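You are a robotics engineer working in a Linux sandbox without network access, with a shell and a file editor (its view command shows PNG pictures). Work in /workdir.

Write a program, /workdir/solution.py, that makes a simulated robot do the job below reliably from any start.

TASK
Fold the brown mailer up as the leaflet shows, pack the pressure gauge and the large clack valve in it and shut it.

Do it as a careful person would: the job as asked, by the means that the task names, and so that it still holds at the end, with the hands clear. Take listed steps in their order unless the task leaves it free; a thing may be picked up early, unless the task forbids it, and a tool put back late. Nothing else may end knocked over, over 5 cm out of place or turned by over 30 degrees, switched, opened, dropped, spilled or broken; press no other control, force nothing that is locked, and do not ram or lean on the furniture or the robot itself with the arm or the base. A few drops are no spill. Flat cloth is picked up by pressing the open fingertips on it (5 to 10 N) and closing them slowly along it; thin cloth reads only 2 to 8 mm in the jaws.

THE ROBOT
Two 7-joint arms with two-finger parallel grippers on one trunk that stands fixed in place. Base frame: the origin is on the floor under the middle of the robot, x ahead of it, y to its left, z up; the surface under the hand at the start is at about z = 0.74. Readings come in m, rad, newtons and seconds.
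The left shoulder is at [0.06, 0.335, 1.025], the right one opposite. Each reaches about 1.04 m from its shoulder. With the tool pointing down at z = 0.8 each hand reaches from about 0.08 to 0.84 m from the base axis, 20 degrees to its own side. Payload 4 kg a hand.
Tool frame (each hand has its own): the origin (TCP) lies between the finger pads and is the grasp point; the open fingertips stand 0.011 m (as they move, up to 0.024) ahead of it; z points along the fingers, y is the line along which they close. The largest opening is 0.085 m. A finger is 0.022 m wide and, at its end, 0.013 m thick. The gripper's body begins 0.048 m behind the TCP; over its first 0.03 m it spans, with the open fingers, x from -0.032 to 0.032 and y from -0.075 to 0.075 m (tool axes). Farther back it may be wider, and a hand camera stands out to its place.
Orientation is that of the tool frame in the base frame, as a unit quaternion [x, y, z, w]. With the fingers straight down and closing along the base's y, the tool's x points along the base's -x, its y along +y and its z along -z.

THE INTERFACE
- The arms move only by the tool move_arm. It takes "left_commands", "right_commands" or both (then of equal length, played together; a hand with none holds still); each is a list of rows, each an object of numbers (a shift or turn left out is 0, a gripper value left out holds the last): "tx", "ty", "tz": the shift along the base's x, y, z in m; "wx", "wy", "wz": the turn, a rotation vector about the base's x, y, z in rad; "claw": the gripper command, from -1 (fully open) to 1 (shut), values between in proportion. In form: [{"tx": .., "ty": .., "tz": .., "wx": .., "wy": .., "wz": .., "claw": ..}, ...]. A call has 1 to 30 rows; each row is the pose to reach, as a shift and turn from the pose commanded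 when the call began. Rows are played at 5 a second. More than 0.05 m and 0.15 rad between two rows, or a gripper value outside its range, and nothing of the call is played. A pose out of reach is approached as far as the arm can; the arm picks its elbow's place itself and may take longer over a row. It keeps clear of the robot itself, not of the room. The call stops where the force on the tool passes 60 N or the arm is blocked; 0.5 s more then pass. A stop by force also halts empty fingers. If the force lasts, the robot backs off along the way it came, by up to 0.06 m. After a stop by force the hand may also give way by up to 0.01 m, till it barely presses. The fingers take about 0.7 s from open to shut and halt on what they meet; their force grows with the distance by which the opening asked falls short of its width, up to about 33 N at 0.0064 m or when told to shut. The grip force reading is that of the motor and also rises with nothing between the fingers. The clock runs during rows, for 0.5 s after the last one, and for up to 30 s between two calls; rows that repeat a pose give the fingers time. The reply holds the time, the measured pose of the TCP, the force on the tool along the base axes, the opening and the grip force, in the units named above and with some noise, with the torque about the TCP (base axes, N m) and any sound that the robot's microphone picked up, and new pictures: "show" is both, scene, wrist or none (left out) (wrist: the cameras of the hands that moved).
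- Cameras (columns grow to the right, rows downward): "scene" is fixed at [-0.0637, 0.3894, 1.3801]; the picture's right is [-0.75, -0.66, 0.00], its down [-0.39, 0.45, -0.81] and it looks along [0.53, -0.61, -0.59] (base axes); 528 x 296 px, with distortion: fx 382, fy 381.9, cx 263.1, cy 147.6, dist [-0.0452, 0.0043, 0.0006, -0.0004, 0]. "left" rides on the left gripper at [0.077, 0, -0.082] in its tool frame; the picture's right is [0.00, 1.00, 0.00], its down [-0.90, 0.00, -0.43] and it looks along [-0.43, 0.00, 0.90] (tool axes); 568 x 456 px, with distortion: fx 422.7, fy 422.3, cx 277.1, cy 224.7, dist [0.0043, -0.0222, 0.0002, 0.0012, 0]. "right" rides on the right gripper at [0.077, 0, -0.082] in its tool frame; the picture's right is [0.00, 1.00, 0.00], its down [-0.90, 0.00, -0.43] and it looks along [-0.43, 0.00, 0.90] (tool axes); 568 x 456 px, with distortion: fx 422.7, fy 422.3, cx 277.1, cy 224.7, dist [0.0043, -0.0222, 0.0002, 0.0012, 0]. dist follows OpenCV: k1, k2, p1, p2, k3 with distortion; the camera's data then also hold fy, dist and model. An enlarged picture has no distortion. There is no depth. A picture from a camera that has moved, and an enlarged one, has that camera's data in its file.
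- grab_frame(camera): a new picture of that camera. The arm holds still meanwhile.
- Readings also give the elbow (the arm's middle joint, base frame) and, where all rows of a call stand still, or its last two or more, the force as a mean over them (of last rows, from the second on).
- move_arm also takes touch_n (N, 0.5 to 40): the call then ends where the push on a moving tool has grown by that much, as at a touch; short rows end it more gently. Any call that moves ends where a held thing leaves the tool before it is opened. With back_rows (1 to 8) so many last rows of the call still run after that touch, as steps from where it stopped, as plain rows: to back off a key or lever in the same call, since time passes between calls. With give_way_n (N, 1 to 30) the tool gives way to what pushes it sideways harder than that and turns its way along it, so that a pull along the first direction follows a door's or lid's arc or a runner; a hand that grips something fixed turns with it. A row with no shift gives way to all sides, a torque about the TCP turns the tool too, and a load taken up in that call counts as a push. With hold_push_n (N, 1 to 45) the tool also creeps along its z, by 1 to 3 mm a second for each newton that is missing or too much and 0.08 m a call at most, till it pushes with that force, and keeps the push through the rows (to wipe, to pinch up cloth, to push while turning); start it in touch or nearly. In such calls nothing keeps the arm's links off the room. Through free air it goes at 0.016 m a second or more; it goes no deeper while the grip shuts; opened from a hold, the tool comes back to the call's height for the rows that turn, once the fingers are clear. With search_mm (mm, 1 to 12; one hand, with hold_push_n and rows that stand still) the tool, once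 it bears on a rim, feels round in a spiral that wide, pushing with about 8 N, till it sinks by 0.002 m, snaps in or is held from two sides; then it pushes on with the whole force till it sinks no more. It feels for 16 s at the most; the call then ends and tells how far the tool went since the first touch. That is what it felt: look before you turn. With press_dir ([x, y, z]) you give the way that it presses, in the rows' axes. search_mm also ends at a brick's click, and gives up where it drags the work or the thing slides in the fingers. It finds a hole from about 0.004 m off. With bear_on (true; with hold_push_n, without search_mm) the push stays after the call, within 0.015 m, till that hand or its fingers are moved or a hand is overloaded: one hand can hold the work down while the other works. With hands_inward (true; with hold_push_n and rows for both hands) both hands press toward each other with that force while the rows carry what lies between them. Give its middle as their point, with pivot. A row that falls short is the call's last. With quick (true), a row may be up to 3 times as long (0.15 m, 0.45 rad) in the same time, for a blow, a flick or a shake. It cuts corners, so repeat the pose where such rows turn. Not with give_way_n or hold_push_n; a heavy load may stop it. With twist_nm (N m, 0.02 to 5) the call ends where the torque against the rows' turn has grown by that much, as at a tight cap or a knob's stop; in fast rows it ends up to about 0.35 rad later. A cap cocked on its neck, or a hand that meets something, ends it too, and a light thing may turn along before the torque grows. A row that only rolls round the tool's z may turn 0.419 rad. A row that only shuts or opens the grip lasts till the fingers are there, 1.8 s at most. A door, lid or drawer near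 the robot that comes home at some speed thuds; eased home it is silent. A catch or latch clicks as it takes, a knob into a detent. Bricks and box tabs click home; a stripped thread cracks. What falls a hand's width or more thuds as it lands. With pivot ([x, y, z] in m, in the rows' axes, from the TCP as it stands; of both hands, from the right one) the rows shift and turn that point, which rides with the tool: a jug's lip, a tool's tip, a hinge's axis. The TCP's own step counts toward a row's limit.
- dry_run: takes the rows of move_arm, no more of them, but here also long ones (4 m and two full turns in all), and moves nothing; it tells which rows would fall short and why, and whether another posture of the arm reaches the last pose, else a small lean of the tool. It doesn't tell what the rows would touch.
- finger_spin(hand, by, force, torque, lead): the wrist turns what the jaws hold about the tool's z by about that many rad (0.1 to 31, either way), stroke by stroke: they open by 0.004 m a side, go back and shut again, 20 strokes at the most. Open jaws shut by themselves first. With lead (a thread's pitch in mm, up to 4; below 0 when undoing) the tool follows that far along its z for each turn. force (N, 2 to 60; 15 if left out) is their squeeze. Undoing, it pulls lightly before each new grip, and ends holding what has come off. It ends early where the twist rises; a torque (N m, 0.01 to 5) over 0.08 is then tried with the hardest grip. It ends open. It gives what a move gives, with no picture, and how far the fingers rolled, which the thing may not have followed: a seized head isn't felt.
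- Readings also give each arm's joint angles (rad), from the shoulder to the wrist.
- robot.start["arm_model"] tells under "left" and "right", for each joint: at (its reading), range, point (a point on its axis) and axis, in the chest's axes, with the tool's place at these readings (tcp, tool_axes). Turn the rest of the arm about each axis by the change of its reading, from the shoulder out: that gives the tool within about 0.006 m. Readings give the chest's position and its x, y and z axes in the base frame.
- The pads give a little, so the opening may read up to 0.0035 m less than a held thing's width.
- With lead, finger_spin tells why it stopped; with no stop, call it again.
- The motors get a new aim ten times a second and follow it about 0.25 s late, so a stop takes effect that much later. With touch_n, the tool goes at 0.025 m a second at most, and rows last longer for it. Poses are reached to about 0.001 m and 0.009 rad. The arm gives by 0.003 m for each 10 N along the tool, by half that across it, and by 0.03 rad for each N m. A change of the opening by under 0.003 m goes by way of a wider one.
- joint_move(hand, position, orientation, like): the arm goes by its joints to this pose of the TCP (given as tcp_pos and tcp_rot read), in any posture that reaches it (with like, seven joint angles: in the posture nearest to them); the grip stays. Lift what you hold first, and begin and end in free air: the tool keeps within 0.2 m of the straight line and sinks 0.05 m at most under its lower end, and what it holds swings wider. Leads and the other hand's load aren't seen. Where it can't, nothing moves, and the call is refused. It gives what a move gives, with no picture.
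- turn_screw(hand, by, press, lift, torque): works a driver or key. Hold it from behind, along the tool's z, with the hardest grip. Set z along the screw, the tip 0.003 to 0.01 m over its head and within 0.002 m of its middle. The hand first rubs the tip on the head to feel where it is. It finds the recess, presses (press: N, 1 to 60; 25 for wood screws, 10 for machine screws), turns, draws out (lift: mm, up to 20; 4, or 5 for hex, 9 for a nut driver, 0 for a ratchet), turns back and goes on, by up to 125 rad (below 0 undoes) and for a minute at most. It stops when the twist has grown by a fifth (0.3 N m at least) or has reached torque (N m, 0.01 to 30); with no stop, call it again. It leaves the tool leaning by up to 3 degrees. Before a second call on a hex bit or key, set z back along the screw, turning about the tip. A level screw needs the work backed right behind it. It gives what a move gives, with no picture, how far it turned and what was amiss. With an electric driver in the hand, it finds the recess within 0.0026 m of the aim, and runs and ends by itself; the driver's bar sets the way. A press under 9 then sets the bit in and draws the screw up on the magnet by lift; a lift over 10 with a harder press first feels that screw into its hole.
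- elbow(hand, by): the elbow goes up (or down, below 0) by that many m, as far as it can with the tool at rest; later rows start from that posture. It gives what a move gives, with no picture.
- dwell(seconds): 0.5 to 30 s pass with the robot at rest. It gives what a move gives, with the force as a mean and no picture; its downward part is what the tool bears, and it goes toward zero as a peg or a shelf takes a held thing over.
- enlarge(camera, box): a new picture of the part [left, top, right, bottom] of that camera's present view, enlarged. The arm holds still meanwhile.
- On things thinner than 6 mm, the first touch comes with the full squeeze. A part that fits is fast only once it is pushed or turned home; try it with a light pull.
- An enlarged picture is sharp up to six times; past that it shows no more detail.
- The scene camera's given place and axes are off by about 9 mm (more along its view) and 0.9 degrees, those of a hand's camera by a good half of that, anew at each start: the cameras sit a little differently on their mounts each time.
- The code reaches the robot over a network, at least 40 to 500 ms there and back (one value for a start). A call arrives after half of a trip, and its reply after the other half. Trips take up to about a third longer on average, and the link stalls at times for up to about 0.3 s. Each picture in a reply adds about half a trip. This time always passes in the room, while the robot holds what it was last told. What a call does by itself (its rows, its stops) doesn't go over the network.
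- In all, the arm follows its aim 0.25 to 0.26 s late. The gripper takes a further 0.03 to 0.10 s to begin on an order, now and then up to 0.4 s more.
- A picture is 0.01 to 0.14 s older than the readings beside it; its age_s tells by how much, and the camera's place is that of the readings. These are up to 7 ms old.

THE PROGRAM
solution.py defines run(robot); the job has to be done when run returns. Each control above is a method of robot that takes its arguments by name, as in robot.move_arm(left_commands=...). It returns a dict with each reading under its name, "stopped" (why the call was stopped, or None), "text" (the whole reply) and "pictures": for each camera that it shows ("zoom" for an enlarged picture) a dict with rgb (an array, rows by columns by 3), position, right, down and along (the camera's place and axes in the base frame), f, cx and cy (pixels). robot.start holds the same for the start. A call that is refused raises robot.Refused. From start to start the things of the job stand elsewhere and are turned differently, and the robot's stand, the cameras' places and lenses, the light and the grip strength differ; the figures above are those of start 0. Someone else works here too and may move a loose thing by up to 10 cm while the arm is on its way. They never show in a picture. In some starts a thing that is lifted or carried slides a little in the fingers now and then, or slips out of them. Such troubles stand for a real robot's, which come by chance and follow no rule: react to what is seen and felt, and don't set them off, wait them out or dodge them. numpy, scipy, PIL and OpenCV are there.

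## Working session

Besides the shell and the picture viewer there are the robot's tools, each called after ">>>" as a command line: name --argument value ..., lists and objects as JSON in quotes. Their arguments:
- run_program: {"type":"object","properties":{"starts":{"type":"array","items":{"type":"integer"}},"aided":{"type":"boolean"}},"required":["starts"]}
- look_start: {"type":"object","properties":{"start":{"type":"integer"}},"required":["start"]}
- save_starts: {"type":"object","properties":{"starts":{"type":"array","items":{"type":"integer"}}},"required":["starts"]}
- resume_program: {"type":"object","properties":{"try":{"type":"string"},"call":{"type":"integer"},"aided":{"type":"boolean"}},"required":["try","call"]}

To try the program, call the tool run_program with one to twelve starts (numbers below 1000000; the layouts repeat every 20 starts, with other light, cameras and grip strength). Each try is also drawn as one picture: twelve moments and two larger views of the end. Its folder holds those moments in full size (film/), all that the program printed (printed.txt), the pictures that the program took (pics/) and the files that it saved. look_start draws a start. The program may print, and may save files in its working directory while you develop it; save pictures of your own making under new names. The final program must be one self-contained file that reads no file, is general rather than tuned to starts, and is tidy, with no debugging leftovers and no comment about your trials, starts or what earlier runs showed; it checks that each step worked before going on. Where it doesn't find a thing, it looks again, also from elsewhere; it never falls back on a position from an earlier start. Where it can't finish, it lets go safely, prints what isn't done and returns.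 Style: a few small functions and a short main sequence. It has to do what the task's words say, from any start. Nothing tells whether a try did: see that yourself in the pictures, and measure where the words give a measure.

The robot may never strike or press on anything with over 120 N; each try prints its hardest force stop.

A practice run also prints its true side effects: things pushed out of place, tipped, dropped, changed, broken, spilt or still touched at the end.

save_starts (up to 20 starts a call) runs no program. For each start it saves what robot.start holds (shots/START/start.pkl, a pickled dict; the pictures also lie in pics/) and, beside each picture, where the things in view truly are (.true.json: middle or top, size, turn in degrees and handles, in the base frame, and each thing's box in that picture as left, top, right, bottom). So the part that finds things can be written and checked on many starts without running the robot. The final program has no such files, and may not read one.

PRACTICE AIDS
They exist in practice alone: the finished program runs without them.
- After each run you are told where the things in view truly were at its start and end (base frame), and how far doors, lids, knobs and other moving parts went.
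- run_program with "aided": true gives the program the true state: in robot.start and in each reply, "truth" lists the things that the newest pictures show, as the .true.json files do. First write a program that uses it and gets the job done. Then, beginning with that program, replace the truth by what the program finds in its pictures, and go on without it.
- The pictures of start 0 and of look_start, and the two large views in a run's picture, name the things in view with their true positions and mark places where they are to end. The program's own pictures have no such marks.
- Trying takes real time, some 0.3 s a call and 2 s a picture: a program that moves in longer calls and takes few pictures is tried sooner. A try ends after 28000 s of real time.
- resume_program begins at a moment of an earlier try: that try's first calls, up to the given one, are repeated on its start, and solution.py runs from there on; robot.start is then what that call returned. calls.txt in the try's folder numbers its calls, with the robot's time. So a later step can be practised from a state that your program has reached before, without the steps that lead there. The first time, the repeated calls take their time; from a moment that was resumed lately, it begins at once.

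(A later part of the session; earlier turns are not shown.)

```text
truly, parts that move: brown mailer right lid wing turns from 90 (shut) to 0 (open) degrees: 0 at the start, 0 to 157.6 on the way, 91.2 at the end; brown mailer left inner wall turns from 90 (shut) to 0 (open) degrees: -0 at the start, -0 to 108.9 on the way, 94.8 at the end; brown mailer lid turns from 90 (shut) to 0 (open) degrees: -0 at the start, -0.9 to 91 on the way, 90.9 at the end; brown mailer tuck flap turns from 90 (shut) to 0 (open) degrees: -0 at the start, -0 to 108.8 on the way, 88.5 at the end; brown mailer right back ear turns from 90 (shut) to 0 (open) degrees: 0 at the start, -25.9 to 147.1 on the way, 89.4 at the end; brown mailer left wall top turns from 90 (shut) to 0 (open) degrees: -0 at the start, -1.1 to 94.9 on the way, 84.5 at the end; brown mailer back wall turns from 90 (shut) to 0 (open) degrees: -0 at the start, -0 to 147.3 on the way, 91.3 at the end; brown mailer left outer wall turns from 90 (shut) to 0 (open) degrees: -0 at the start, -0.6 to 90.4 on the way, 89.6 at the end
The mailer is folded, packed and shut.

start 103: the program ran to its end; ended at 707 s after 288 calls; force stops 0; side effects: none; picture: runs/075_start103/film.png
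truly, at the start (base frame, m): brown mailer middle [0.481, -0.114, 0.741], turned -103.0 degrees; pressure gauge middle [0.705, 0.145, 0.748], turned 177.0 degrees; brown mailer inside top [0.485, -0.115, 0.743], turned -103.0 degrees; large clack valve middle [0.428, 0.094, 0.749], turned -97.0 degrees; whistle disc middle [0.559, 0.293, 0.758], turned -90.0 degrees; whistle bowl middle [0.627, 0.295, 0.799], turned -90.0 degrees; brown mailer right back ear middle [0.537, -0.232, 0.741], turned to 0.0 degrees (shut 90.0, open 0.0); brown mailer right outer wall middle [0.456, -0.225, 0.741], turned to -0.0 degrees (shut 90.0, open 0.0); copper washer middle [0.563, 0.35, 0.759], turned -90.0 degrees; brown mailer back wall middle [0.561, -0.132, 0.741], turned to -0.0 degrees (shut 90.0, open 0.0); brown mailer right wall top middle [0.448, -0.258, 0.741], turned to -0.0 degrees (shut 90.0, open 0.0); brown mailer right inner wall middle [0.441, -0.29, 0.741], turned to -0.0 degrees (shut 90.0, open 0.0); whistle bell middle [0.633, 0.365, 0.773], turned -90.0 degrees; brown mailer right lid wing middle [0.619, -0.242, 0.741], turned to 0.0 degrees (shut 90.0, open 0.0); brown mailer right front ear middle [0.38, -0.196, 0.741], turned to -0.0 degrees (shut 90.0, open 0.0); brown mailer lid middle [0.64, -0.15, 0.741], turned to -0.0 degrees (shut 90.0, open 0.0)
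truly, at the end (base frame, m): brown mailer middle [0.435, -0.129, 0.741], turned -90.0 degrees; brown mailer left wall top middle [0.436, -0.048, 0.803], turned to 85.7 degrees (shut 90.0, open 0.0); brown mailer left outer wall middle [0.436, -0.045, 0.772], turned to 89.5 degrees (shut 90.0, open 0.0); brown mailer left lid wing middle [0.437, -0.058, 0.779], turned to 92.3 degrees (shut 90.0, open 0.0); brown mailer left inner wall middle [0.436, -0.052, 0.773], turned to 93.6 degrees (shut 90.0, open 0.0); brown mailer left front ear middle [0.405, -0.048, 0.772], turned to 89.4 degrees (shut 90.0, open 0.0); brown mailer lid middle [0.436, -0.129, 0.801], turned to 90.6 degrees (shut 90.0, open 0.0); brown mailer tuck flap middle [0.386, -0.128, 0.772], turned to 88.8 degrees (shut 90.0, open 0.0); brown mailer back wall middle [0.486, -0.129, 0.772], turned to 91.3 degrees (shut 90.0, open 0.0); brown mailer front wall middle [0.382, -0.128, 0.772], turned to 86.0 degrees (shut 90.0, open 0.0); brown mailer right wall top middle [0.435, -0.209, 0.803], turned to 86.7 degrees (shut 90.0, open 0.0); brown mailer right front ear middle [0.404, -0.209, 0.772], turned to 89.4 degrees (shut 90.0, open 0.0); brown mailer right lid wing middle [0.436, -0.201, 0.779], turned to 89.3 degrees (shut 90.0, open 0.0); brown mailer right outer wall middle [0.435, -0.212, 0.772], turned to 89.5 degrees (shut 90.0, open 0.0); brown mailer right inner wall middle [0.435, -0.205, 0.773], turned to 92.6 degrees (shut 90.0, open 0.0); whistle disc middle [0.559, 0.293, 0.758], turned -90.0 degrees
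truly, parts that move: brown mailer right back ear turns from 90 (shut) to 0 (open) degrees: 0 at the start, -24.6 to 154.1 on the way, 89.4 at the end; brown mailer right outer wall turns from 90 (shut) to 0 (open) degrees: -0 at the start, -0 to 90.3 on the way, 89.5 at the end; brown mailer back wall turns from 90 (shut) to 0 (open) degrees: -0 at the start, -0 to 146.8 on the way, 91.3 at the end; brown mailer right wall top turns from 90 (shut) to 0 (open) degrees: -0 at the start, -0.9 to 97.4 on the way, 86.7 at the end; brown mailer right inner wall turns from 90 (shut) to 0 (open) degrees: -0 at the start, -0 to 106.3 on the way, 92.6 at the end; brown mailer right lid wing turns from 90 (shut) to 0 (open) degrees: 0 at the start, 0 to 154.4 on the way, 89.3 at the end; brown mailer right front ear turns from 90 (shut) to 0 (open) degrees: -0 at the start, -27.9 to 150.4 on the way, 89.4 at the end; brown mailer lid turns from 90 (shut) to 0 (open) degrees: -0 at the start, -0.6 to 90.7 on the way, 90.6 at the end
The mailer is folded, packed and shut.

start 104: the program ran to its end; ended at 923 s after 304 calls; force stops 0; side effects: none; picture: runs/075_start104/film.png
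truly, at the start (base frame, m): brown mailer middle [0.408, -0.259, 0.741], turned -99.0 degrees; pressure gauge middle [0.456, 0.113, 0.748], turned -128.0 degrees; brown mailer inside top [0.412, -0.26, 0.743], turned -99.0 degrees; large clack valve middle [0.393, 0.026, 0.749], turned -164.0 degrees; brown mailer right inner wall middle [0.38, -0.438, 0.741], turned to -0.0 degrees (shut 90.0, open 0.0); brown mailer right back ear middle [0.472, -0.373, 0.741], turned to 0.0 degrees (shut 90.0, open 0.0); brown mailer right wall top middle [0.385, -0.406, 0.741], turned to -0.0 degrees (shut 90.0, open 0.0); brown mailer right outer wall middle [0.391, -0.372, 0.741], turned to -0.0 degrees (shut 90.0, open 0.0); whistle bowl middle [0.477, 0.245, 0.799], turned -90.0 degrees; brown mailer right lid wing middle [0.554, -0.378, 0.741], turned to 0.0 degrees (shut 90.0, open 0.0); brown mailer right front ear middle [0.313, -0.348, 0.741], turned to -0.0 degrees (shut 90.0, open 0.0); brown mailer back wall middle [0.49, -0.272, 0.741], turned to -0.0 degrees (shut 90.0, open 0.0); brown mailer left inner wall middle [0.436, -0.081, 0.741], turned to -0.0 degrees (shut 90.0, open 0.0); brown mailer lid middle [0.569, -0.285, 0.741], turned to -0.0 degrees (shut 90.0, open 0.0); whistle bell middle [0.483, 0.315, 0.773], turned -90.0 degrees; brown mailer left wall top middle [0.431, -0.113, 0.741], turned to -0.0 degrees (shut 90.0, open 0.0)
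truly, at the end (base frame, m): brown mailer middle [0.398, -0.129, 0.741], turned -91.0 degrees; brown mailer left wall top middle [0.399, -0.049, 0.803], turned to 85.1 degrees (shut 90.0, open 0.0); brown mailer left lid wing middle [0.4, -0.059, 0.779], turned to 93.8 degrees (shut 90.0, open 0.0); brown mailer left outer wall middle [0.399, -0.046, 0.772], turned to 89.6 degrees (shut 90.0, open 0.0); brown mailer left inner wall middle [0.399, -0.053, 0.773], turned to 94.2 degrees (shut 90.0, open 0.0); brown mailer left front ear middle [0.368, -0.048, 0.772], turned to 89.4 degrees (shut 90.0, open 0.0); brown mailer lid middle [0.398, -0.129, 0.801], turned to 90.0 degrees (shut 90.0, open 0.0); brown mailer tuck flap middle [0.349, -0.128, 0.773], turned to 89.4 degrees (shut 90.0, open 0.0); brown mailer back wall middle [0.449, -0.13, 0.772], turned to 91.3 degrees (shut 90.0, open 0.0); brown mailer front wall middle [0.344, -0.128, 0.772], turned to 86.1 degrees (shut 90.0, open 0.0); brown mailer right wall top middle [0.396, -0.209, 0.802], turned to 92.2 degrees (shut 90.0, open 0.0); brown mailer right front ear middle [0.365, -0.209, 0.772], turned to 89.4 degrees (shut 90.0, open 0.0); brown mailer right lid wing middle [0.397, -0.201, 0.779], turned to 91.5 degrees (shut 90.0, open 0.0); brown mailer right outer wall middle [0.396, -0.213, 0.772], turned to 89.6 degrees (shut 90.0, open 0.0); brown mailer right inner wall middle [0.396, -0.206, 0.773], turned to 87.1 degrees (shut 90.0, open 0.0); whistle disc middle [0.409, 0.243, 0.758], turned -90.0 degrees
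truly, parts that move: brown mailer right inner wall turns from 90 (shut) to 0 (open) degrees: -0 at the start, -0 to 109.9 on the way, 87.1 at the end; brown mailer right back ear turns from 90 (shut) to 0 (open) degrees: 0 at the start, -27.8 to 151.2 on the way, 89.4 at the end; brown mailer right wall top turns from 90 (shut) to 0 (open) degrees: -0 at the start, -1.5 to 97.8 on the way, 92.2 at the end; brown mailer right outer wall turns from 90 (shut) to 0 (open) degrees: -0 at the start, -0 to 90.3 on the way, 89.6 at the end; brown mailer right lid wing turns from 90 (shut) to 0 (open) degrees: 0 at the start, 0 to 156.9 on the way, 91.5 at the end; brown mailer right front ear turns from 90 (shut) to 0 (open) degrees: -0 at the start, -27.9 to 148.2 on the way, 89.4 at the end; brown mailer back wall turns from 90 (shut) to 0 (open) degrees: -0 at the start, -0 to 148.1 on the way, 91.3 at the end; brown mailer left inner wall turns from 90 (shut) to 0 (open) degrees: -0 at the start, -0 to 99.6 on the way, 94.2 at the end
The mailer is folded, packed and shut.

start 105: the program ran to its end; ended at 724 s after 284 calls; force stops 0; side effects: none; picture: runs/075_start105/film.png
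truly, at the start (base frame, m): brown mailer middle [0.456, 0.004, 0.741], turned -120.0 degrees; pressure gauge middle [0.401, 0.263, 0.748], turned -79.0 degrees; brown mailer inside top [0.459, 0.002, 0.743], turned -120.0 degrees; large clack valve middle [0.351, 0.155, 0.749], turned 26.0 degrees; whistle bowl middle [0.527, 0.395, 0.799], turned -90.0 degrees; whistle bell middle [0.533, 0.465, 0.773], turned -90.0 degrees; whistle disc middle [0.459, 0.393, 0.758], turned -90.0 degrees; copper washer middle [0.463, 0.45, 0.759], turned -90.0 degrees; valve bonnet middle [0.463, 0.515, 0.768], turned -90.0 degrees; spacer sleeve middle [0.533, 0.53, 0.771], turned -90.0 degrees; brown mailer right front ear middle [0.335, -0.046, 0.741], turned to -0.0 degrees (shut 90.0, open 0.0); brown mailer right outer wall middle [0.399, -0.095, 0.741], turned to -0.0 degrees (shut 90.0, open 0.0); brown mailer right wall top middle [0.383, -0.125, 0.741], turned to -0.0 degrees (shut 90.0, open 0.0); pivot pin middle [0.46, 0.58, 0.761], turned -90.0 degrees; brown mailer front wall middle [0.385, 0.044, 0.741], turned to 0.0 degrees (shut 90.0, open 0.0); whistle parts board middle [0.499, 0.565, 0.753], turned -90.0 degrees
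truly, at the end (base frame, m): brown mailer middle [0.433, -0.124, 0.741], turned -92.0 degrees; brown mailer left wall top middle [0.436, -0.044, 0.803], turned to 86.6 degrees (shut 90.0, open 0.0); brown mailer left outer wall middle [0.436, -0.041, 0.772], turned to 89.5 degrees (shut 90.0, open 0.0); brown mailer left lid wing middle [0.437, -0.053, 0.778], turned to 91.0 degrees (shut 90.0, open 0.0); brown mailer left inner wall middle [0.436, -0.048, 0.773], turned to 92.7 degrees (shut 90.0, open 0.0); brown mailer left front ear middle [0.405, -0.043, 0.772], turned to 89.4 degrees (shut 90.0, open 0.0); brown mailer lid middle [0.433, -0.124, 0.8], turned to 91.3 degrees (shut 90.0, open 0.0); brown mailer back wall middle [0.484, -0.126, 0.772], turned to 91.3 degrees (shut 90.0, open 0.0); brown mailer tuck flap middle [0.384, -0.122, 0.771], turned to 88.2 degrees (shut 90.0, open 0.0); brown mailer front wall middle [0.379, -0.122, 0.772], turned to 85.5 degrees (shut 90.0, open 0.0); brown mailer right wall top middle [0.43, -0.204, 0.803], turned to 86.8 degrees (shut 90.0, open 0.0); brown mailer right front ear middle [0.398, -0.203, 0.772], turned to 89.4 degrees (shut 90.0, open 0.0); brown mailer right outer wall middle [0.429, -0.208, 0.772], turned to 89.5 degrees (shut 90.0, open 0.0); brown mailer right inner wall middle [0.43, -0.2, 0.773], turned to 92.5 degrees (shut 90.0, open 0.0); green t-shirt middle [0.457, -0.559, 0.773]; whistle disc middle [0.459, 0.393, 0.758], turned -90.0 degrees
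truly, parts that move: brown mailer right front ear turns from 90 (shut) to 0 (open) degrees: -0 at the start, -27.9 to 148.2 on the way, 89.4 at the end; brown mailer right outer wall turns from 90 (shut) to 0 (open) degrees: -0 at the start, -0.1 to 90.4 on the way, 89.5 at the end; brown mailer right wall top turns from 90 (shut) to 0 (open) degrees: -0 at the start, -1.5 to 97.4 on the way, 86.8 at the end; brown mailer front wall turns from 90 (shut) to 0 (open) degrees: 0 at the start, 0 to 146.8 on the way, 85.5 at the end; brown mailer right inner wall turns from 90 (shut) to 0 (open) degrees: -0 at the start, -0 to 106.4 on the way, 92.5 at the end; brown mailer right back ear turns from 90 (shut) to 0 (open) degrees: 0 at the start, -28.4 to 148.7 on the way, 89.4 at the end; brown mailer back wall turns from 90 (shut) to 0 (open) degrees: -0 at the start, -0 to 148.5 on the way, 91.3 at the end; brown mailer left front ear turns from 90 (shut) to 0 (open) degrees: -0 at the start, -27.9 to 149.9 on the way, 89.4 at the end
The mailer is folded, packed and shut.

start 106: the program ran to its end; ended at 681 s after 280 calls; force stops 0; side effects: none; picture: runs/075_start106/film.png
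truly, at the start (base frame, m): brown mailer middle [0.345, -0.204, 0.741], turned -68.0 degrees; pressure gauge middle [0.505, 0.028, 0.748], turned 154.0 degrees; brown mailer inside top [0.349, -0.203, 0.743], turned -68.0 degrees; large clack valve middle [0.445, 0.186, 0.749], turned -87.0 degrees; brown mailer right back ear middle [0.458, -0.269, 0.741], turned to 0.0 degrees (shut 90.0, open 0.0); brown mailer right wall top middle [0.4, -0.341, 0.741], turned to -0.0 degrees (shut 90.0, open 0.0); brown mailer right outer wall middle [0.388, -0.31, 0.741], turned to -0.0 degrees (shut 90.0, open 0.0); whistle bowl middle [0.477, 0.345, 0.799], turned -90.0 degrees; brown mailer right inner wall middle [0.413, -0.372, 0.741], turned to -0.0 degrees (shut 90.0, open 0.0); brown mailer right lid wing middle [0.531, -0.231, 0.741], turned to 0.0 degrees (shut 90.0, open 0.0); brown mailer right front ear middle [0.309, -0.329, 0.741], turned to -0.0 degrees (shut 90.0, open 0.0); brown mailer back wall middle [0.422, -0.174, 0.741], turned to -0.0 degrees (shut 90.0, open 0.0); brown mailer left lid wing middle [0.461, -0.056, 0.741], turned to 0.0 degrees (shut 90.0, open 0.0); brown mailer lid middle [0.496, -0.144, 0.741], turned to -0.0 degrees (shut 90.0, open 0.0); brown mailer front wall middle [0.27, -0.235, 0.741], turned to 0.0 degrees (shut 90.0, open 0.0); brown mailer tuck flap middle [0.567, -0.115, 0.741], turned to -0.0 degrees (shut 90.0, open 0.0)
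truly, at the end (base frame, m): brown mailer middle [0.391, -0.128, 0.741], turned -90.0 degrees; brown mailer left lid wing middle [0.387, -0.057, 0.814], turned to 92.0 degrees (shut 90.0, open 0.0); brown mailer left wall top middle [0.391, -0.048, 0.803], turned to 82.5 degrees (shut 90.0, open 0.0); brown mailer tuck flap middle [0.335, -0.129, 0.856], turned to 49.2 degrees (shut 90.0, open 0.0); brown mailer lid middle [0.401, -0.128, 0.832], turned to 52.2 degrees (shut 90.0, open 0.0); brown mailer left outer wall middle [0.391, -0.045, 0.772], turned to 89.6 degrees (shut 90.0, open 0.0); brown mailer left inner wall middle [0.391, -0.052, 0.774], turned to 96.7 degrees (shut 90.0, open 0.0); brown mailer left front ear middle [0.36, -0.048, 0.772], turned to 89.4 degrees (shut 90.0, open 0.0); brown mailer right front ear middle [0.36, -0.209, 0.772], turned to 89.4 degrees (shut 90.0, open 0.0); brown mailer right inner wall middle [0.391, -0.205, 0.773], turned to 92.3 degrees (shut 90.0, open 0.0); brown mailer back wall middle [0.442, -0.128, 0.772], turned to 91.3 degrees (shut 90.0, open 0.0); brown mailer front wall middle [0.337, -0.129, 0.772], turned to 85.8 degrees (shut 90.0, open 0.0); green t-shirt middle [0.407, -0.609, 0.773]; whistle bowl middle [0.477, 0.345, 0.799], turned -90.0 degrees
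truly, parts that move: brown mailer right back ear turns from 90 (shut) to 0 (open) degrees: 0 at the start, -27.8 to 151.1 on the way, 89.4 at the end; brown mailer right wall top turns from 90 (shut) to 0 (open) degrees: -0 at the start, -1.5 to 97.5 on the way, 87 at the end; brown mailer right outer wall turns from 90 (shut) to 0 (open) degrees: -0 at the start, -0.1 to 90.4 on the way, 89.5 at the end; brown mailer right inner wall turns from 90 (shut) to 0 (open) degrees: -0 at the start, -0 to 109.3 on the way, 92.3 at the end; brown mailer right lid wing turns from 90 (shut) to 0 (open) degrees: 0 at the start, 0 to 156.5 on the way, 90.9 at the end; brown mailer right front ear turns from 90 (shut) to 0 (open) degrees: -0 at the start, -27.4 to 149.9 on the way, 89.4 at the end; brown mailer back wall turns from 90 (shut) to 0 (open) degrees: -0 at the start, -0 to 148.2 on the way, 91.3 at the end; brown mailer left lid wing turns from 90 (shut) to 0 (open) degrees: 0 at the start, 0 to 172 on the way, 92 at the end
Trouble: shutting the lid. Not done: shut the mailer

start 107: the program ran to its end; ended at 801 s after 289 calls; force stops 0; side effects: none; picture: runs/075_start107/film.png
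truly, at the start (base frame, m): brown mailer middle [0.451, -0.131, 0.741], turned -124.0 degrees; pressure gauge middle [0.351, 0.188, 0.748], turned -100.0 degrees; brown mailer inside top [0.454, -0.133, 0.743], turned -124.0 degrees; large clack valve middle [0.473, 0.128, 0.749], turned -153.0 degrees; whistle bowl middle [0.527, 0.295, 0.799], turned -90.0 degrees; whistle disc middle [0.459, 0.293, 0.758], turned -90.0 degrees; whistle bell middle [0.533, 0.365, 0.773], turned -90.0 degrees; brown mailer right back ear middle [0.461, -0.261, 0.741], turned to 0.0 degrees (shut 90.0, open 0.0); brown mailer back wall middle [0.52, -0.177, 0.741], turned to -0.0 degrees (shut 90.0, open 0.0); copper washer middle [0.463, 0.35, 0.759], turned -90.0 degrees; brown mailer right lid wing middle [0.534, -0.3, 0.741], turned to 0.0 degrees (shut 90.0, open 0.0); brown mailer lid middle [0.586, -0.221, 0.741], turned to -0.0 degrees (shut 90.0, open 0.0); brown mailer right outer wall middle [0.388, -0.226, 0.741], turned to -0.0 degrees (shut 90.0, open 0.0); brown mailer right wall top middle [0.369, -0.254, 0.741], turned to -0.0 degrees (shut 90.0, open 0.0); valve bonnet middle [0.463, 0.415, 0.768], turned -90.0 degrees; brown mailer right inner wall middle [0.351, -0.282, 0.741], turned to -0.0 degrees (shut 90.0, open 0.0)
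truly, at the end (base frame, m): brown mailer middle [0.438, -0.125, 0.741], turned -93.0 degrees; brown mailer left wall top middle [0.442, -0.045, 0.803], turned to 87.7 degrees (shut 90.0, open 0.0); brown mailer left outer wall middle [0.443, -0.042, 0.772], turned to 89.5 degrees (shut 90.0, open 0.0); brown mailer left lid wing middle [0.443, -0.055, 0.778], turned to 93.9 degrees (shut 90.0, open 0.0); brown mailer left inner wall middle [0.442, -0.049, 0.773], turned to 91.6 degrees (shut 90.0, open 0.0); brown mailer left front ear middle [0.411, -0.044, 0.772], turned to 89.4 degrees (shut 90.0, open 0.0); brown mailer lid middle [0.439, -0.125, 0.8], turned to 91.3 degrees (shut 90.0, open 0.0); brown mailer back wall middle [0.489, -0.128, 0.772], turned to 91.3 degrees (shut 90.0, open 0.0); brown mailer tuck flap middle [0.389, -0.123, 0.771], turned to 88.2 degrees (shut 90.0, open 0.0); brown mailer front wall middle [0.385, -0.123, 0.772], turned to 85.6 degrees (shut 90.0, open 0.0); brown mailer right wall top middle [0.434, -0.206, 0.803], turned to 87.0 degrees (shut 90.0, open 0.0); brown mailer right front ear middle [0.403, -0.204, 0.772], turned to 89.4 degrees (shut 90.0, open 0.0); brown mailer right outer wall middle [0.434, -0.209, 0.772], turned to 89.5 degrees (shut 90.0, open 0.0); brown mailer right inner wall middle [0.435, -0.202, 0.773], turned to 92.3 degrees (shut 90.0, open 0.0); green t-shirt middle [0.457, -0.659, 0.773]; mailer leaflet middle [0.827, -0.19, 0.873], turned -90.0 degrees
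truly, parts that move: brown mailer right back ear turns from 90 (shut) to 0 (open) degrees: 0 at the start, -28.1 to 149.3 on the way, 89.4 at the end; brown mailer back wall turns from 90 (shut) to 0 (open) degrees: -0 at the start, -0.1 to 148.4 on the way, 91.3 at the end; brown mailer right lid wing turns from 90 (shut) to 0 (open) degrees: 0 at the start, -0.3 to 154.1 on the way, 89.5 at the end; brown mailer lid turns from 90 (shut) to 0 (open) degrees: -0 at the start, -1.1 to 91.4 on the way, 91.3 at the end; brown mailer right outer wall turns from 90 (shut) to 0 (open) degrees: -0 at the start, -0.1 to 90.4 on the way, 89.5 at the end; brown mailer right wall top turns from 90 (shut) to 0 (open) degrees: -0 at the start, -1.5 to 97.2 on the way, 87 at the end; brown mailer right inner wall turns from 90 (shut) to 0 (open) degrees: -0 at the start, -0 to 102.8 on the way, 92.3 at the end; brown mailer right front ear turns from 90 (shut) to 0 (open) degrees: -0 at the start, -27.9 to 148.5 on the way, 89.4 at the end
The mailer is folded, packed and shut.

start 108: the program ran to its end; ended at 677 s after 259 calls; force stops 0; side effects: none; picture: runs/075_start108/film.png
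truly, at the start (base frame, m): brown mailer middle [0.313, -0.096, 0.741], turned -68.0 degrees; pressure gauge middle [0.52, 0.157, 0.748], turned -45.0 degrees; brown mailer inside top [0.316, -0.094, 0.743], turned -68.0 degrees; large clack valve middle [0.39, 0.279, 0.749], turned 11.0 degrees; brown mailer right back ear middle [0.426, -0.16, 0.741], turned to 0.0 degrees (shut 90.0, open 0.0); brown mailer right lid wing middle [0.499, -0.121, 0.741], turned to 0.0 degrees (shut 90.0, open 0.0); brown mailer right inner wall middle [0.382, -0.263, 0.741], turned to -0.0 degrees (shut 90.0, open 0.0); brown mailer right wall top middle [0.369, -0.232, 0.741], turned to -0.0 degrees (shut 90.0, open 0.0); brown mailer right outer wall middle [0.356, -0.201, 0.741], turned to -0.0 degrees (shut 90.0, open 0.0); brown mailer lid middle [0.463, -0.034, 0.741], turned to -0.0 degrees (shut 90.0, open 0.0); brown mailer back wall middle [0.389, -0.064, 0.741], turned to -0.0 degrees (shut 90.0, open 0.0); brown mailer tuck flap middle [0.534, -0.004, 0.741], turned to -0.0 degrees (shut 90.0, open 0.0); mailer leaflet middle [0.773, -0.117, 0.873], turned -91.0 degrees; brown mailer right front ear middle [0.277, -0.221, 0.741], turned to -0.0 degrees (shut 90.0, open 0.0); brown mailer left lid wing middle [0.427, 0.053, 0.741], turned to 0.0 degrees (shut 90.0, open 0.0); whistle bowl middle [0.477, 0.395, 0.799], turned -90.0 degrees
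truly, at the end (base frame, m): brown mailer middle [0.387, -0.126, 0.741], turned -90.0 degrees; brown mailer left wall top middle [0.387, -0.046, 0.803], turned to 88.4 degrees (shut 90.0, open 0.0); brown mailer left outer wall middle [0.387, -0.042, 0.772], turned to 89.5 degrees (shut 90.0, open 0.0); brown mailer left lid wing middle [0.388, -0.055, 0.778], turned to 92.6 degrees (shut 90.0, open 0.0); brown mailer left inner wall middle [0.387, -0.049, 0.773], turned to 90.9 degrees (shut 90.0, open 0.0); brown mailer left front ear middle [0.356, -0.046, 0.772], turned to 89.4 degrees (shut 90.0, open 0.0); brown mailer lid middle [0.388, -0.126, 0.801], turned to 90.9 degrees (shut 90.0, open 0.0); brown mailer tuck flap middle [0.338, -0.126, 0.772], turned to 88.6 degrees (shut 90.0, open 0.0); brown mailer back wall middle [0.438, -0.126, 0.772], turned to 91.3 degrees (shut 90.0, open 0.0); brown mailer front wall middle [0.334, -0.126, 0.772], turned to 85.8 degrees (shut 90.0, open 0.0); brown mailer right wall top middle [0.388, -0.206, 0.803], turned to 85.5 degrees (shut 90.0, open 0.0); brown mailer right front ear middle [0.357, -0.206, 0.772], turned to 89.4 degrees (shut 90.0, open 0.0); brown mailer right outer wall middle [0.388, -0.209, 0.772], turned to 89.6 degrees (shut 90.0, open 0.0); brown mailer right inner wall middle [0.388, -0.202, 0.773], turned to 93.8 degrees (shut 90.0, open 0.0); green t-shirt middle [0.407, -0.559, 0.773]; whistle disc middle [0.409, 0.393, 0.758], turned -90.0 degrees
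truly, parts that move: brown mailer right back ear turns from 90 (shut) to 0 (open) degrees: 0 at the start, -27.8 to 150.3 on the way, 89.4 at the end; brown mailer right lid wing turns from 90 (shut) to 0 (open) degrees: 0 at the start, -0.1 to 154.3 on the way, 89.4 at the end; brown mailer right inner wall turns from 90 (shut) to 0 (open) degrees: -0 at the start, -0 to 108.2 on the way, 93.8 at the end; brown mailer right wall top turns from 90 (shut) to 0 (open) degrees: -0 at the start, -1.5 to 97.9 on the way, 85.5 at the end; brown mailer right outer wall turns from 90 (shut) to 0 (open) degrees: -0 at the start, -0 to 90.4 on the way, 89.6 at the end; brown mailer lid turns from 90 (shut) to 0 (open) degrees: -0 at the start, -1.3 to 91 on the way, 90.9 at the end; brown mailer back wall turns from 90 (shut) to 0 (open) degrees: -0 at the start, -0 to 148.2 on the way, 91.3 at the end; brown mailer tuck flap turns from 90 (shut) to 0 (open) degrees: -0 at the start, -0 to 112.2 on the way, 88.6 at the end
The mailer is folded, packed and shut.

start 109: the program ran to its end; ended at 771 s after 308 calls; force stops 0; side effects: none; picture: runs/075_start109/film.png
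truly, at the start (base frame, m): brown mailer middle [0.44, -0.117, 0.741], turned 144.0 degrees; pressure gauge middle [0.433, 0.112, 0.748], turned -154.0 degrees; brown mailer inside top [0.438, -0.12, 0.743], turned 144.0 degrees; large clack valve middle [0.519, 0.014, 0.749], turned 178.0 degrees; whistle bowl middle [0.577, 0.245, 0.799], turned -90.0 degrees; whistle disc middle [0.509, 0.243, 0.758], turned -90.0 degrees; whistle bell middle [0.583, 0.315, 0.773], turned -90.0 degrees; copper washer middle [0.513, 0.3, 0.759], turned -90.0 degrees; brown mailer left back ear middle [0.475, -0.243, 0.741], turned to 0.0 degrees (shut 90.0, open 0.0); brown mailer left lid wing middle [0.419, -0.304, 0.741], turned to 0.0 degrees (shut 90.0, open 0.0); brown mailer left outer wall middle [0.532, -0.185, 0.741], turned to -0.0 degrees (shut 90.0, open 0.0); brown mailer left wall top middle [0.559, -0.205, 0.741], turned to -0.0 degrees (shut 90.0, open 0.0); brown mailer back wall middle [0.391, -0.183, 0.741], turned to -0.0 degrees (shut 90.0, open 0.0); brown mailer left inner wall middle [0.586, -0.224, 0.741], turned to -0.0 degrees (shut 90.0, open 0.0); brown mailer right front ear middle [0.405, 0.009, 0.741], turned to -0.0 degrees (shut 90.0, open 0.0); brown mailer lid middle [0.344, -0.248, 0.741], turned to -0.0 degrees (shut 90.0, open 0.0)
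truly, at the end (base frame, m): brown mailer left wall top middle [0.433, -0.048, 0.803], turned to 85.4 degrees (shut 90.0, open 0.0); brown mailer left lid wing middle [0.433, -0.057, 0.779], turned to 91.7 degrees (shut 90.0, open 0.0); brown mailer left outer wall middle [0.433, -0.045, 0.772], turned to 89.6 degrees (shut 90.0, open 0.0); brown mailer left inner wall middle [0.432, -0.052, 0.773], turned to 93.9 degrees (shut 90.0, open 0.0); brown mailer left front ear middle [0.401, -0.047, 0.772], turned to 89.4 degrees (shut 90.0, open 0.0); brown mailer lid middle [0.43, -0.128, 0.801], turned to 90.2 degrees (shut 90.0, open 0.0); brown mailer tuck flap middle [0.38, -0.126, 0.773], turned to 89.2 degrees (shut 90.0, open 0.0); brown mailer back wall middle [0.48, -0.13, 0.772], turned to 91.3 degrees (shut 90.0, open 0.0); brown mailer front wall middle [0.375, -0.126, 0.772], turned to 84.9 degrees (shut 90.0, open 0.0); brown mailer right wall top middle [0.426, -0.208, 0.803], turned to 86.6 degrees (shut 90.0, open 0.0); brown mailer right front ear middle [0.395, -0.207, 0.772], turned to 89.4 degrees (shut 90.0, open 0.0); brown mailer right outer wall middle [0.426, -0.212, 0.772], turned to 89.5 degrees (shut 90.0, open 0.0); brown mailer right inner wall middle [0.427, -0.204, 0.773], turned to 92.7 degrees (shut 90.0, open 0.0); whistle bowl middle [0.577, 0.245, 0.799], turned -90.0 degrees; whistle parts board middle [0.549, 0.415, 0.753], turned -90.0 degrees
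truly, parts that move: brown mailer left back ear turns from 90 (shut) to 0 (open) degrees: 0 at the start, -25.6 to 146.6 on the way, 89.5 at the end; brown mailer left lid wing turns from 90 (shut) to 0 (open) degrees: 0 at the start, 0 to 172 on the way, 91.7 at the end; brown mailer left outer wall turns from 90 (shut) to 0 (open) degrees: -0 at the start, -0.6 to 90.4 on the way, 89.6 at the end; brown mailer left wall top turns from 90 (shut) to 0 (open) degrees: -0 at the start, -1.1 to 93.4 on the way, 85.4 at the end; brown mailer back wall turns from 90 (shut) to 0 (open) degrees: -0 at the start, -0.2 to 147.2 on the way, 91.3 at the end; brown mailer left inner wall turns from 90 (shut) to 0 (open) degrees: -0 at the start, -0 to 109.1 on the way, 93.9 at the end; brown mailer right front ear turns from 90 (shut) to 0 (open) degrees: -0 at the start, -27.9 to 148.1 on the way, 89.4 at the end; brown mailer lid turns from 90 (shut) to 0 (open) degrees: -0 at the start, -1.3 to 90.2 on the way, 90.2 at the end
The mailer is folded, packed and shut.

start 110: the program ran to its end; ended at 721 s after 279 calls; force stops 0; side effects: none; picture: runs/075_start110/film.png
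truly, at the start (base frame, m): brown mailer middle [0.492, -0.15, 0.741], turned -96.0 degrees; pressure gauge middle [0.338, 0.173, 0.748], turned 37.0 degrees; brown mailer inside top [0.496, -0.151, 0.743], turned -96.0 degrees; large clack valve middle [0.559, 0.204, 0.749], turned -147.0 degrees; brown mailer left inner wall middle [0.51, 0.03, 0.741], turned to -0.0 degrees (shut 90.0, open 0.0); brown mailer left wall top middle [0.507, -0.003, 0.741], turned to -0.0 degrees (shut 90.0, open 0.0); brown mailer right outer wall middle [0.481, -0.264, 0.741], turned to -0.0 degrees (shut 90.0, open 0.0); brown mailer right wall top middle [0.478, -0.297, 0.741], turned to -0.0 degrees (shut 90.0, open 0.0); brown mailer left outer wall middle [0.503, -0.037, 0.741], turned to -0.0 degrees (shut 90.0, open 0.0); brown mailer right inner wall middle [0.475, -0.33, 0.741], turned to -0.0 degrees (shut 90.0, open 0.0); brown mailer right front ear middle [0.402, -0.244, 0.741], turned to -0.0 degrees (shut 90.0, open 0.0); brown mailer right back ear middle [0.562, -0.26, 0.741], turned to 0.0 degrees (shut 90.0, open 0.0); whistle bowl middle [0.577, 0.395, 0.799], turned -90.0 degrees; brown mailer left front ear middle [0.422, -0.04, 0.741], turned to -0.0 degrees (shut 90.0, open 0.0); brown mailer left back ear middle [0.582, -0.056, 0.741], turned to 0.0 degrees (shut 90.0, open 0.0); whistle disc middle [0.509, 0.393, 0.758], turned -90.0 degrees
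truly, at the end (base frame, m): brown mailer middle [0.435, -0.128, 0.741], turned -93.0 degrees; brown mailer left wall top middle [0.439, -0.048, 0.803], turned to 83.5 degrees (shut 90.0, open 0.0); brown mailer left outer wall middle [0.44, -0.045, 0.772], turned to 89.6 degrees (shut 90.0, open 0.0); brown mailer left lid wing middle [0.44, -0.057, 0.779], turned to 92.9 degrees (shut 90.0, open 0.0); brown mailer left inner wall middle [0.439, -0.052, 0.774], turned to 95.8 degrees (shut 90.0, open 0.0); brown mailer left front ear middle [0.408, -0.046, 0.772], turned to 89.4 degrees (shut 90.0, open 0.0); brown mailer lid middle [0.435, -0.128, 0.801], turned to 90.6 degrees (shut 90.0, open 0.0); brown mailer tuck flap middle [0.386, -0.125, 0.772], turned to 88.8 degrees (shut 90.0, open 0.0); brown mailer front wall middle [0.381, -0.125, 0.772], turned to 85.3 degrees (shut 90.0, open 0.0); brown mailer back wall middle [0.486, -0.131, 0.772], turned to 91.3 degrees (shut 90.0, open 0.0); brown mailer right wall top middle [0.43, -0.208, 0.803], turned to 89.5 degrees (shut 90.0, open 0.0); brown mailer right front ear middle [0.399, -0.206, 0.772], turned to 89.4 degrees (shut 90.0, open 0.0); brown mailer right outer wall middle [0.43, -0.211, 0.772], turned to 89.5 degrees (shut 90.0, open 0.0); brown mailer right lid wing middle [0.432, -0.2, 0.779], turned to 91.1 degrees (shut 90.0, open 0.0); brown mailer right inner wall middle [0.431, -0.204, 0.773], turned to 89.8 degrees (shut 90.0, open 0.0); green t-shirt middle [0.507, -0.559, 0.773]
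truly, parts that move: brown mailer left inner wall turns from 90 (shut) to 0 (open) degrees: -0 at the start, -0 to 110.4 on the way, 95.8 at the end; brown mailer left wall top turns from 90 (shut) to 0 (open) degrees: -0 at the start, -1.5 to 95.7 on the way, 83.5 at the end; brown mailer right outer wall turns from 90 (shut) to 0 (open) degrees: -0 at the start, -0.1 to 90.4 on the way, 89.5 at the end; brown mailer right wall top turns from 90 (shut) to 0 (open) degrees: -0 at the start, -1.5 to 97.4 on the way, 89.5 at the end; brown mailer left outer wall turns from 90 (shut) to 0 (open) degrees: -0 at the start, -0.7 to 90.5 on the way, 89.6 at the end; brown mailer right inner wall turns from 90 (shut) to 0 (open) degrees: -0 at the start, -0.5 to 99.3 on the way, 89.8 at the end; brown mailer right front ear turns from 90 (shut) to 0 (open) degrees: -0 at the start, -27.9 to 148 on the way, 89.4 at the end; brown mailer right back ear turns from 90 (shut) to 0 (open) degrees: 0 at the start, -24.3 to 153.2 on the way, 89.4 at the end
The mailer is folded, packed and shut.

start 111: the program ran to its end; ended at 761 s after 283 calls; force stops 0; side effects: none; picture: runs/075_start111/film.png
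truly, at the start (base frame, m): brown mailer middle [0.488, -0.144, 0.741], turned -133.0 degrees; pressure gauge middle [0.561, 0.157, 0.748], turned -107.0 degrees; brown mailer inside top [0.491, -0.147, 0.743], turned -133.0 degrees; large clack valve middle [0.509, 0.282, 0.749], turned -173.0 degrees; brown mailer front wall middle [0.429, -0.088, 0.741], turned to 0.0 degrees (shut 90.0, open 0.0); brown mailer right front ear middle [0.36, -0.163, 0.741], turned to -0.0 degrees (shut 90.0, open 0.0); brown mailer right outer wall middle [0.41, -0.227, 0.741], turned to -0.0 degrees (shut 90.0, open 0.0); brown mailer right wall top middle [0.387, -0.251, 0.741], turned to -0.0 degrees (shut 90.0, open 0.0); brown mailer back wall middle [0.548, -0.2, 0.741], turned to -0.0 degrees (shut 90.0, open 0.0); whistle bowl middle [0.577, 0.395, 0.799], turned -90.0 degrees; brown mailer left front ear middle [0.5, -0.014, 0.741], turned to -0.0 degrees (shut 90.0, open 0.0); brown mailer right back ear middle [0.477, -0.274, 0.741], turned to 0.0 degrees (shut 90.0, open 0.0); whistle disc middle [0.509, 0.393, 0.758], turned -90.0 degrees; brown mailer left outer wall middle [0.567, -0.061, 0.741], turned to -0.0 degrees (shut 90.0, open 0.0); brown mailer right inner wall middle [0.364, -0.275, 0.741], turned to -0.0 degrees (shut 90.0, open 0.0); brown mailer left back ear middle [0.617, -0.125, 0.741], turned to 0.0 degrees (shut 90.0, open 0.0)
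truly, at the end (base frame, m): brown mailer middle [0.434, -0.123, 0.741], turned -92.0 degrees; brown mailer left wall top middle [0.437, -0.043, 0.803], turned to 83.0 degrees (shut 90.0, open 0.0); brown mailer left lid wing middle [0.437, -0.051, 0.779], turned to 89.6 degrees (shut 90.0, open 0.0); brown mailer left outer wall middle [0.437, -0.04, 0.772], turned to 89.6 degrees (shut 90.0, open 0.0); brown mailer left inner wall middle [0.437, -0.047, 0.774], turned to 96.3 degrees (shut 90.0, open 0.0); brown mailer left front ear middle [0.406, -0.042, 0.772], turned to 89.4 degrees (shut 90.0, open 0.0); brown mailer lid middle [0.434, -0.123, 0.801], turned to 90.7 degrees (shut 90.0, open 0.0); brown mailer tuck flap middle [0.385, -0.122, 0.772], turned to 88.8 degrees (shut 90.0, open 0.0); brown mailer back wall middle [0.485, -0.125, 0.772], turned to 91.3 degrees (shut 90.0, open 0.0); brown mailer front wall middle [0.38, -0.122, 0.772], turned to 85.8 degrees (shut 90.0, open 0.0); brown mailer right wall top middle [0.432, -0.204, 0.803], turned to 90.0 degrees (shut 90.0, open 0.0); brown mailer right front ear middle [0.401, -0.202, 0.772], turned to 89.4 degrees (shut 90.0, open 0.0); brown mailer right outer wall middle [0.432, -0.207, 0.772], turned to 89.5 degrees (shut 90.0, open 0.0); brown mailer right inner wall middle [0.432, -0.2, 0.773], turned to 89.3 degrees (shut 90.0, open 0.0); green t-shirt middle [0.507, -0.559, 0.773]
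truly, parts that move: brown mailer front wall turns from 90 (shut) to 0 (open) degrees: 0 at the start, -0.2 to 146.7 on the way, 85.8 at the end; brown mailer right front ear turns from 90 (shut) to 0 (open) degrees: -0 at the start, -27.9 to 149.7 on the way, 89.4 at the end; brown mailer right outer wall turns from 90 (shut) to 0 (open) degrees: -0 at the start, -0 to 90.3 on the way, 89.5 at the end; brown mailer right wall top turns from 90 (shut) to 0 (open) degrees: -0 at the start, -1.5 to 97.6 on the way, 90 at the end; brown mailer back wall turns from 90 (shut) to 0 (open) degrees: -0 at the start, -0 to 147.4 on the way, 91.3 at the end; brown mailer left front ear turns from 90 (shut) to 0 (open) degrees: -0 at the start, -27.9 to 149.3 on the way, 89.4 at the end; brown mailer right back ear turns from 90 (shut) to 0 (open) degrees: 0 at the start, -26.4 to 152.1 on the way, 89.4 at the end; brown mailer left outer wall turns from 90 (shut) to 0 (open) degrees: -0 at the start, -0.7 to 90.4 on the way, 89.6 at the end
The mailer is folded, packed and shut.
```

View /workdir/runs/075_start106/film.png

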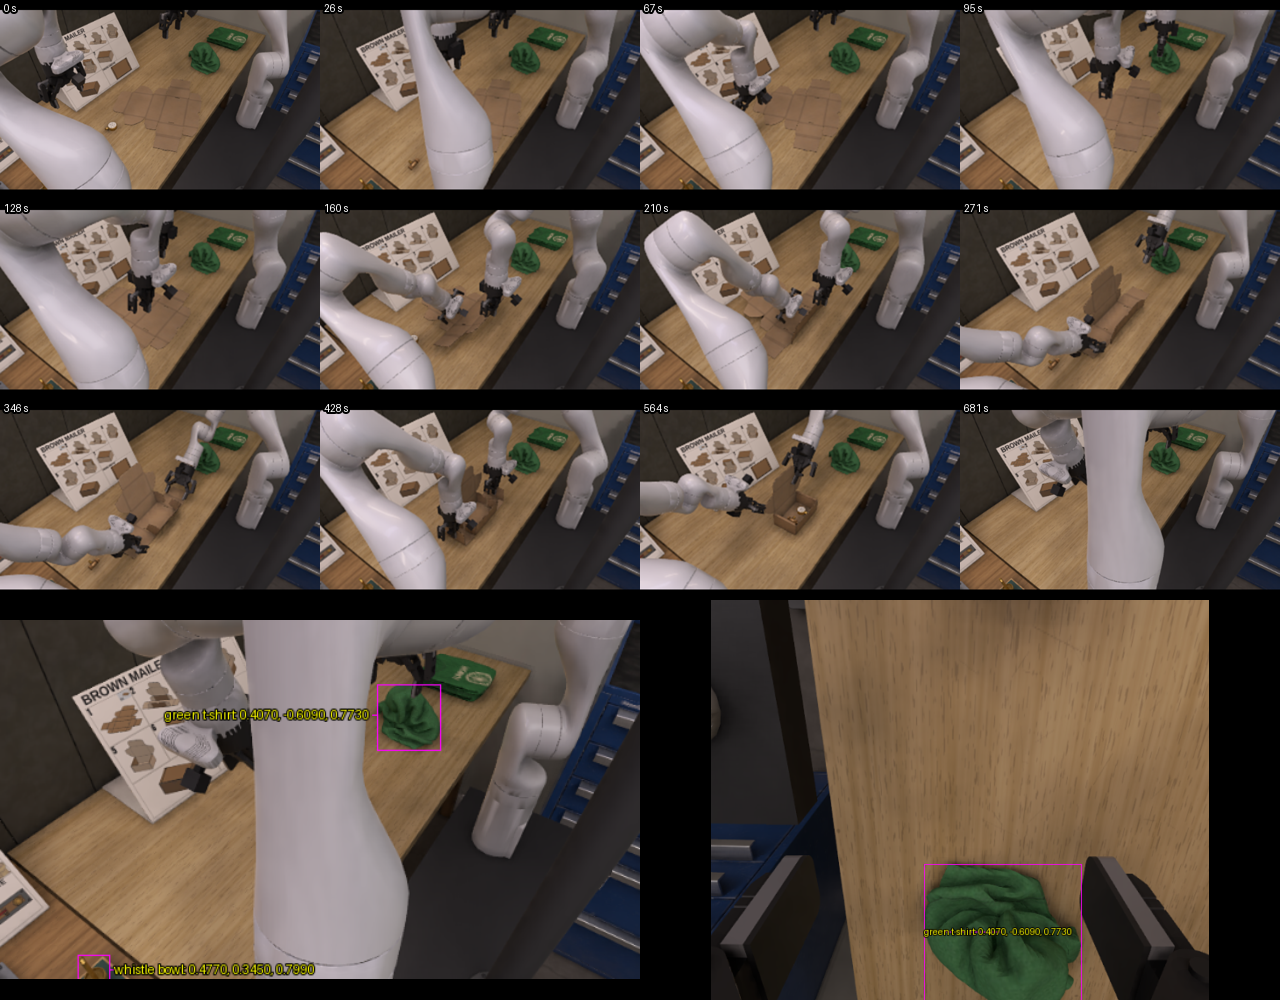

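```bash
cd /workdir && ls runs/075_start106 runs/075_start106/film && ls runs/075_start106/pics | tail -8 && tail -32 runs/075_start106/calls.txt | cut -c1-260; echo; tail -28 runs/075_start108/calls.txt | cut -c1-260
```

```text
runs/075_start106:
calls.txt
film
film.png
pics
printed.txt
solution.py

runs/075_start106/film:
00_0s.png
01_26s.png
02_67s.png
03_95s.png
04_128s.png
05_160s.png
06_210s.png
07_271s.png
08_346s.png
09_428s.png
10_564s.png
11_681s.png
273_right.json
273_right.png
301_left.json
301_left.png
301_right.json
301_right.png
322_left.json
322_left.png
249 602.2 s move_arm
250 603.4 s move_arm
251 605.3 s move_arm
252 611.0 s move_arm
253 614.4 s move_arm
254 616.4 s move_arm
255 617.1 s move_arm
256 618.9 s move_arm
257 619.7 s move_arm
258 627.7 s move_arm
259 632.2 s move_arm
260 633.4 s move_arm
261 635.2 s move_arm
262 637.7 s move_arm
263 639.7 s move_arm
264 642.0 s move_arm
265 644.8 s move_arm
266 650.8 s move_arm
267 652.6 s move_arm
268 654.4 s move_arm
269 656.1 s move_arm
270 662.7 s dwell
271 664.6 s move_arm
272 668.0 s move_arm
273 669.4 s move_arm
274 670.4 s move_arm
275 674.3 s move_arm
276 675.1 s move_arm
277 676.5 s move_arm
278 677.5 s move_arm
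279 678.8 s move_arm
280 680.6 s move_arm

232 600.0 s move_arm
233 601.3 s move_arm
234 603.4 s move_arm
235 609.2 s move_arm
236 612.7 s move_arm
237 614.9 s move_arm
238 615.8 s move_arm
239 617.7 s move_arm
240 618.6 s move_arm
241 626.7 s move_arm
242 631.2 s move_arm
243 632.6 s move_arm
244 634.4 s move_arm
245 637.1 s move_arm
246 639.4 s move_arm
247 641.8 s move_arm
248 644.7 s move_arm
249 650.8 s move_arm
250 652.8 s move_arm
251 654.7 s move_arm
252 656.6 s move_arm
253 663.2 s dwell
254 665.3 s move_arm
255 668.8 s move_arm
256 670.3 s move_arm
257 671.4 s move_arm
258 675.5 s move_arm
259 676.4 s move_arm
```

```bash
cd /workdir && python3 - <<'E'
from PIL import Image
import glob
def last(d,n=3): return sorted(glob.glob(f'runs/{d}/pics/*.png'))[-n:]
ims=[Image.open(f).convert('RGB') for d in ('075_start106','075_start108') for f in last(d)]
W=Image.new('RGB',(568*3,456*2))
for k,i in enumerate(ims): W.paste(i,(568*(k%3),456*(k//3)))
W.save('my/v106.png')
E
```

```text
(no output)
```

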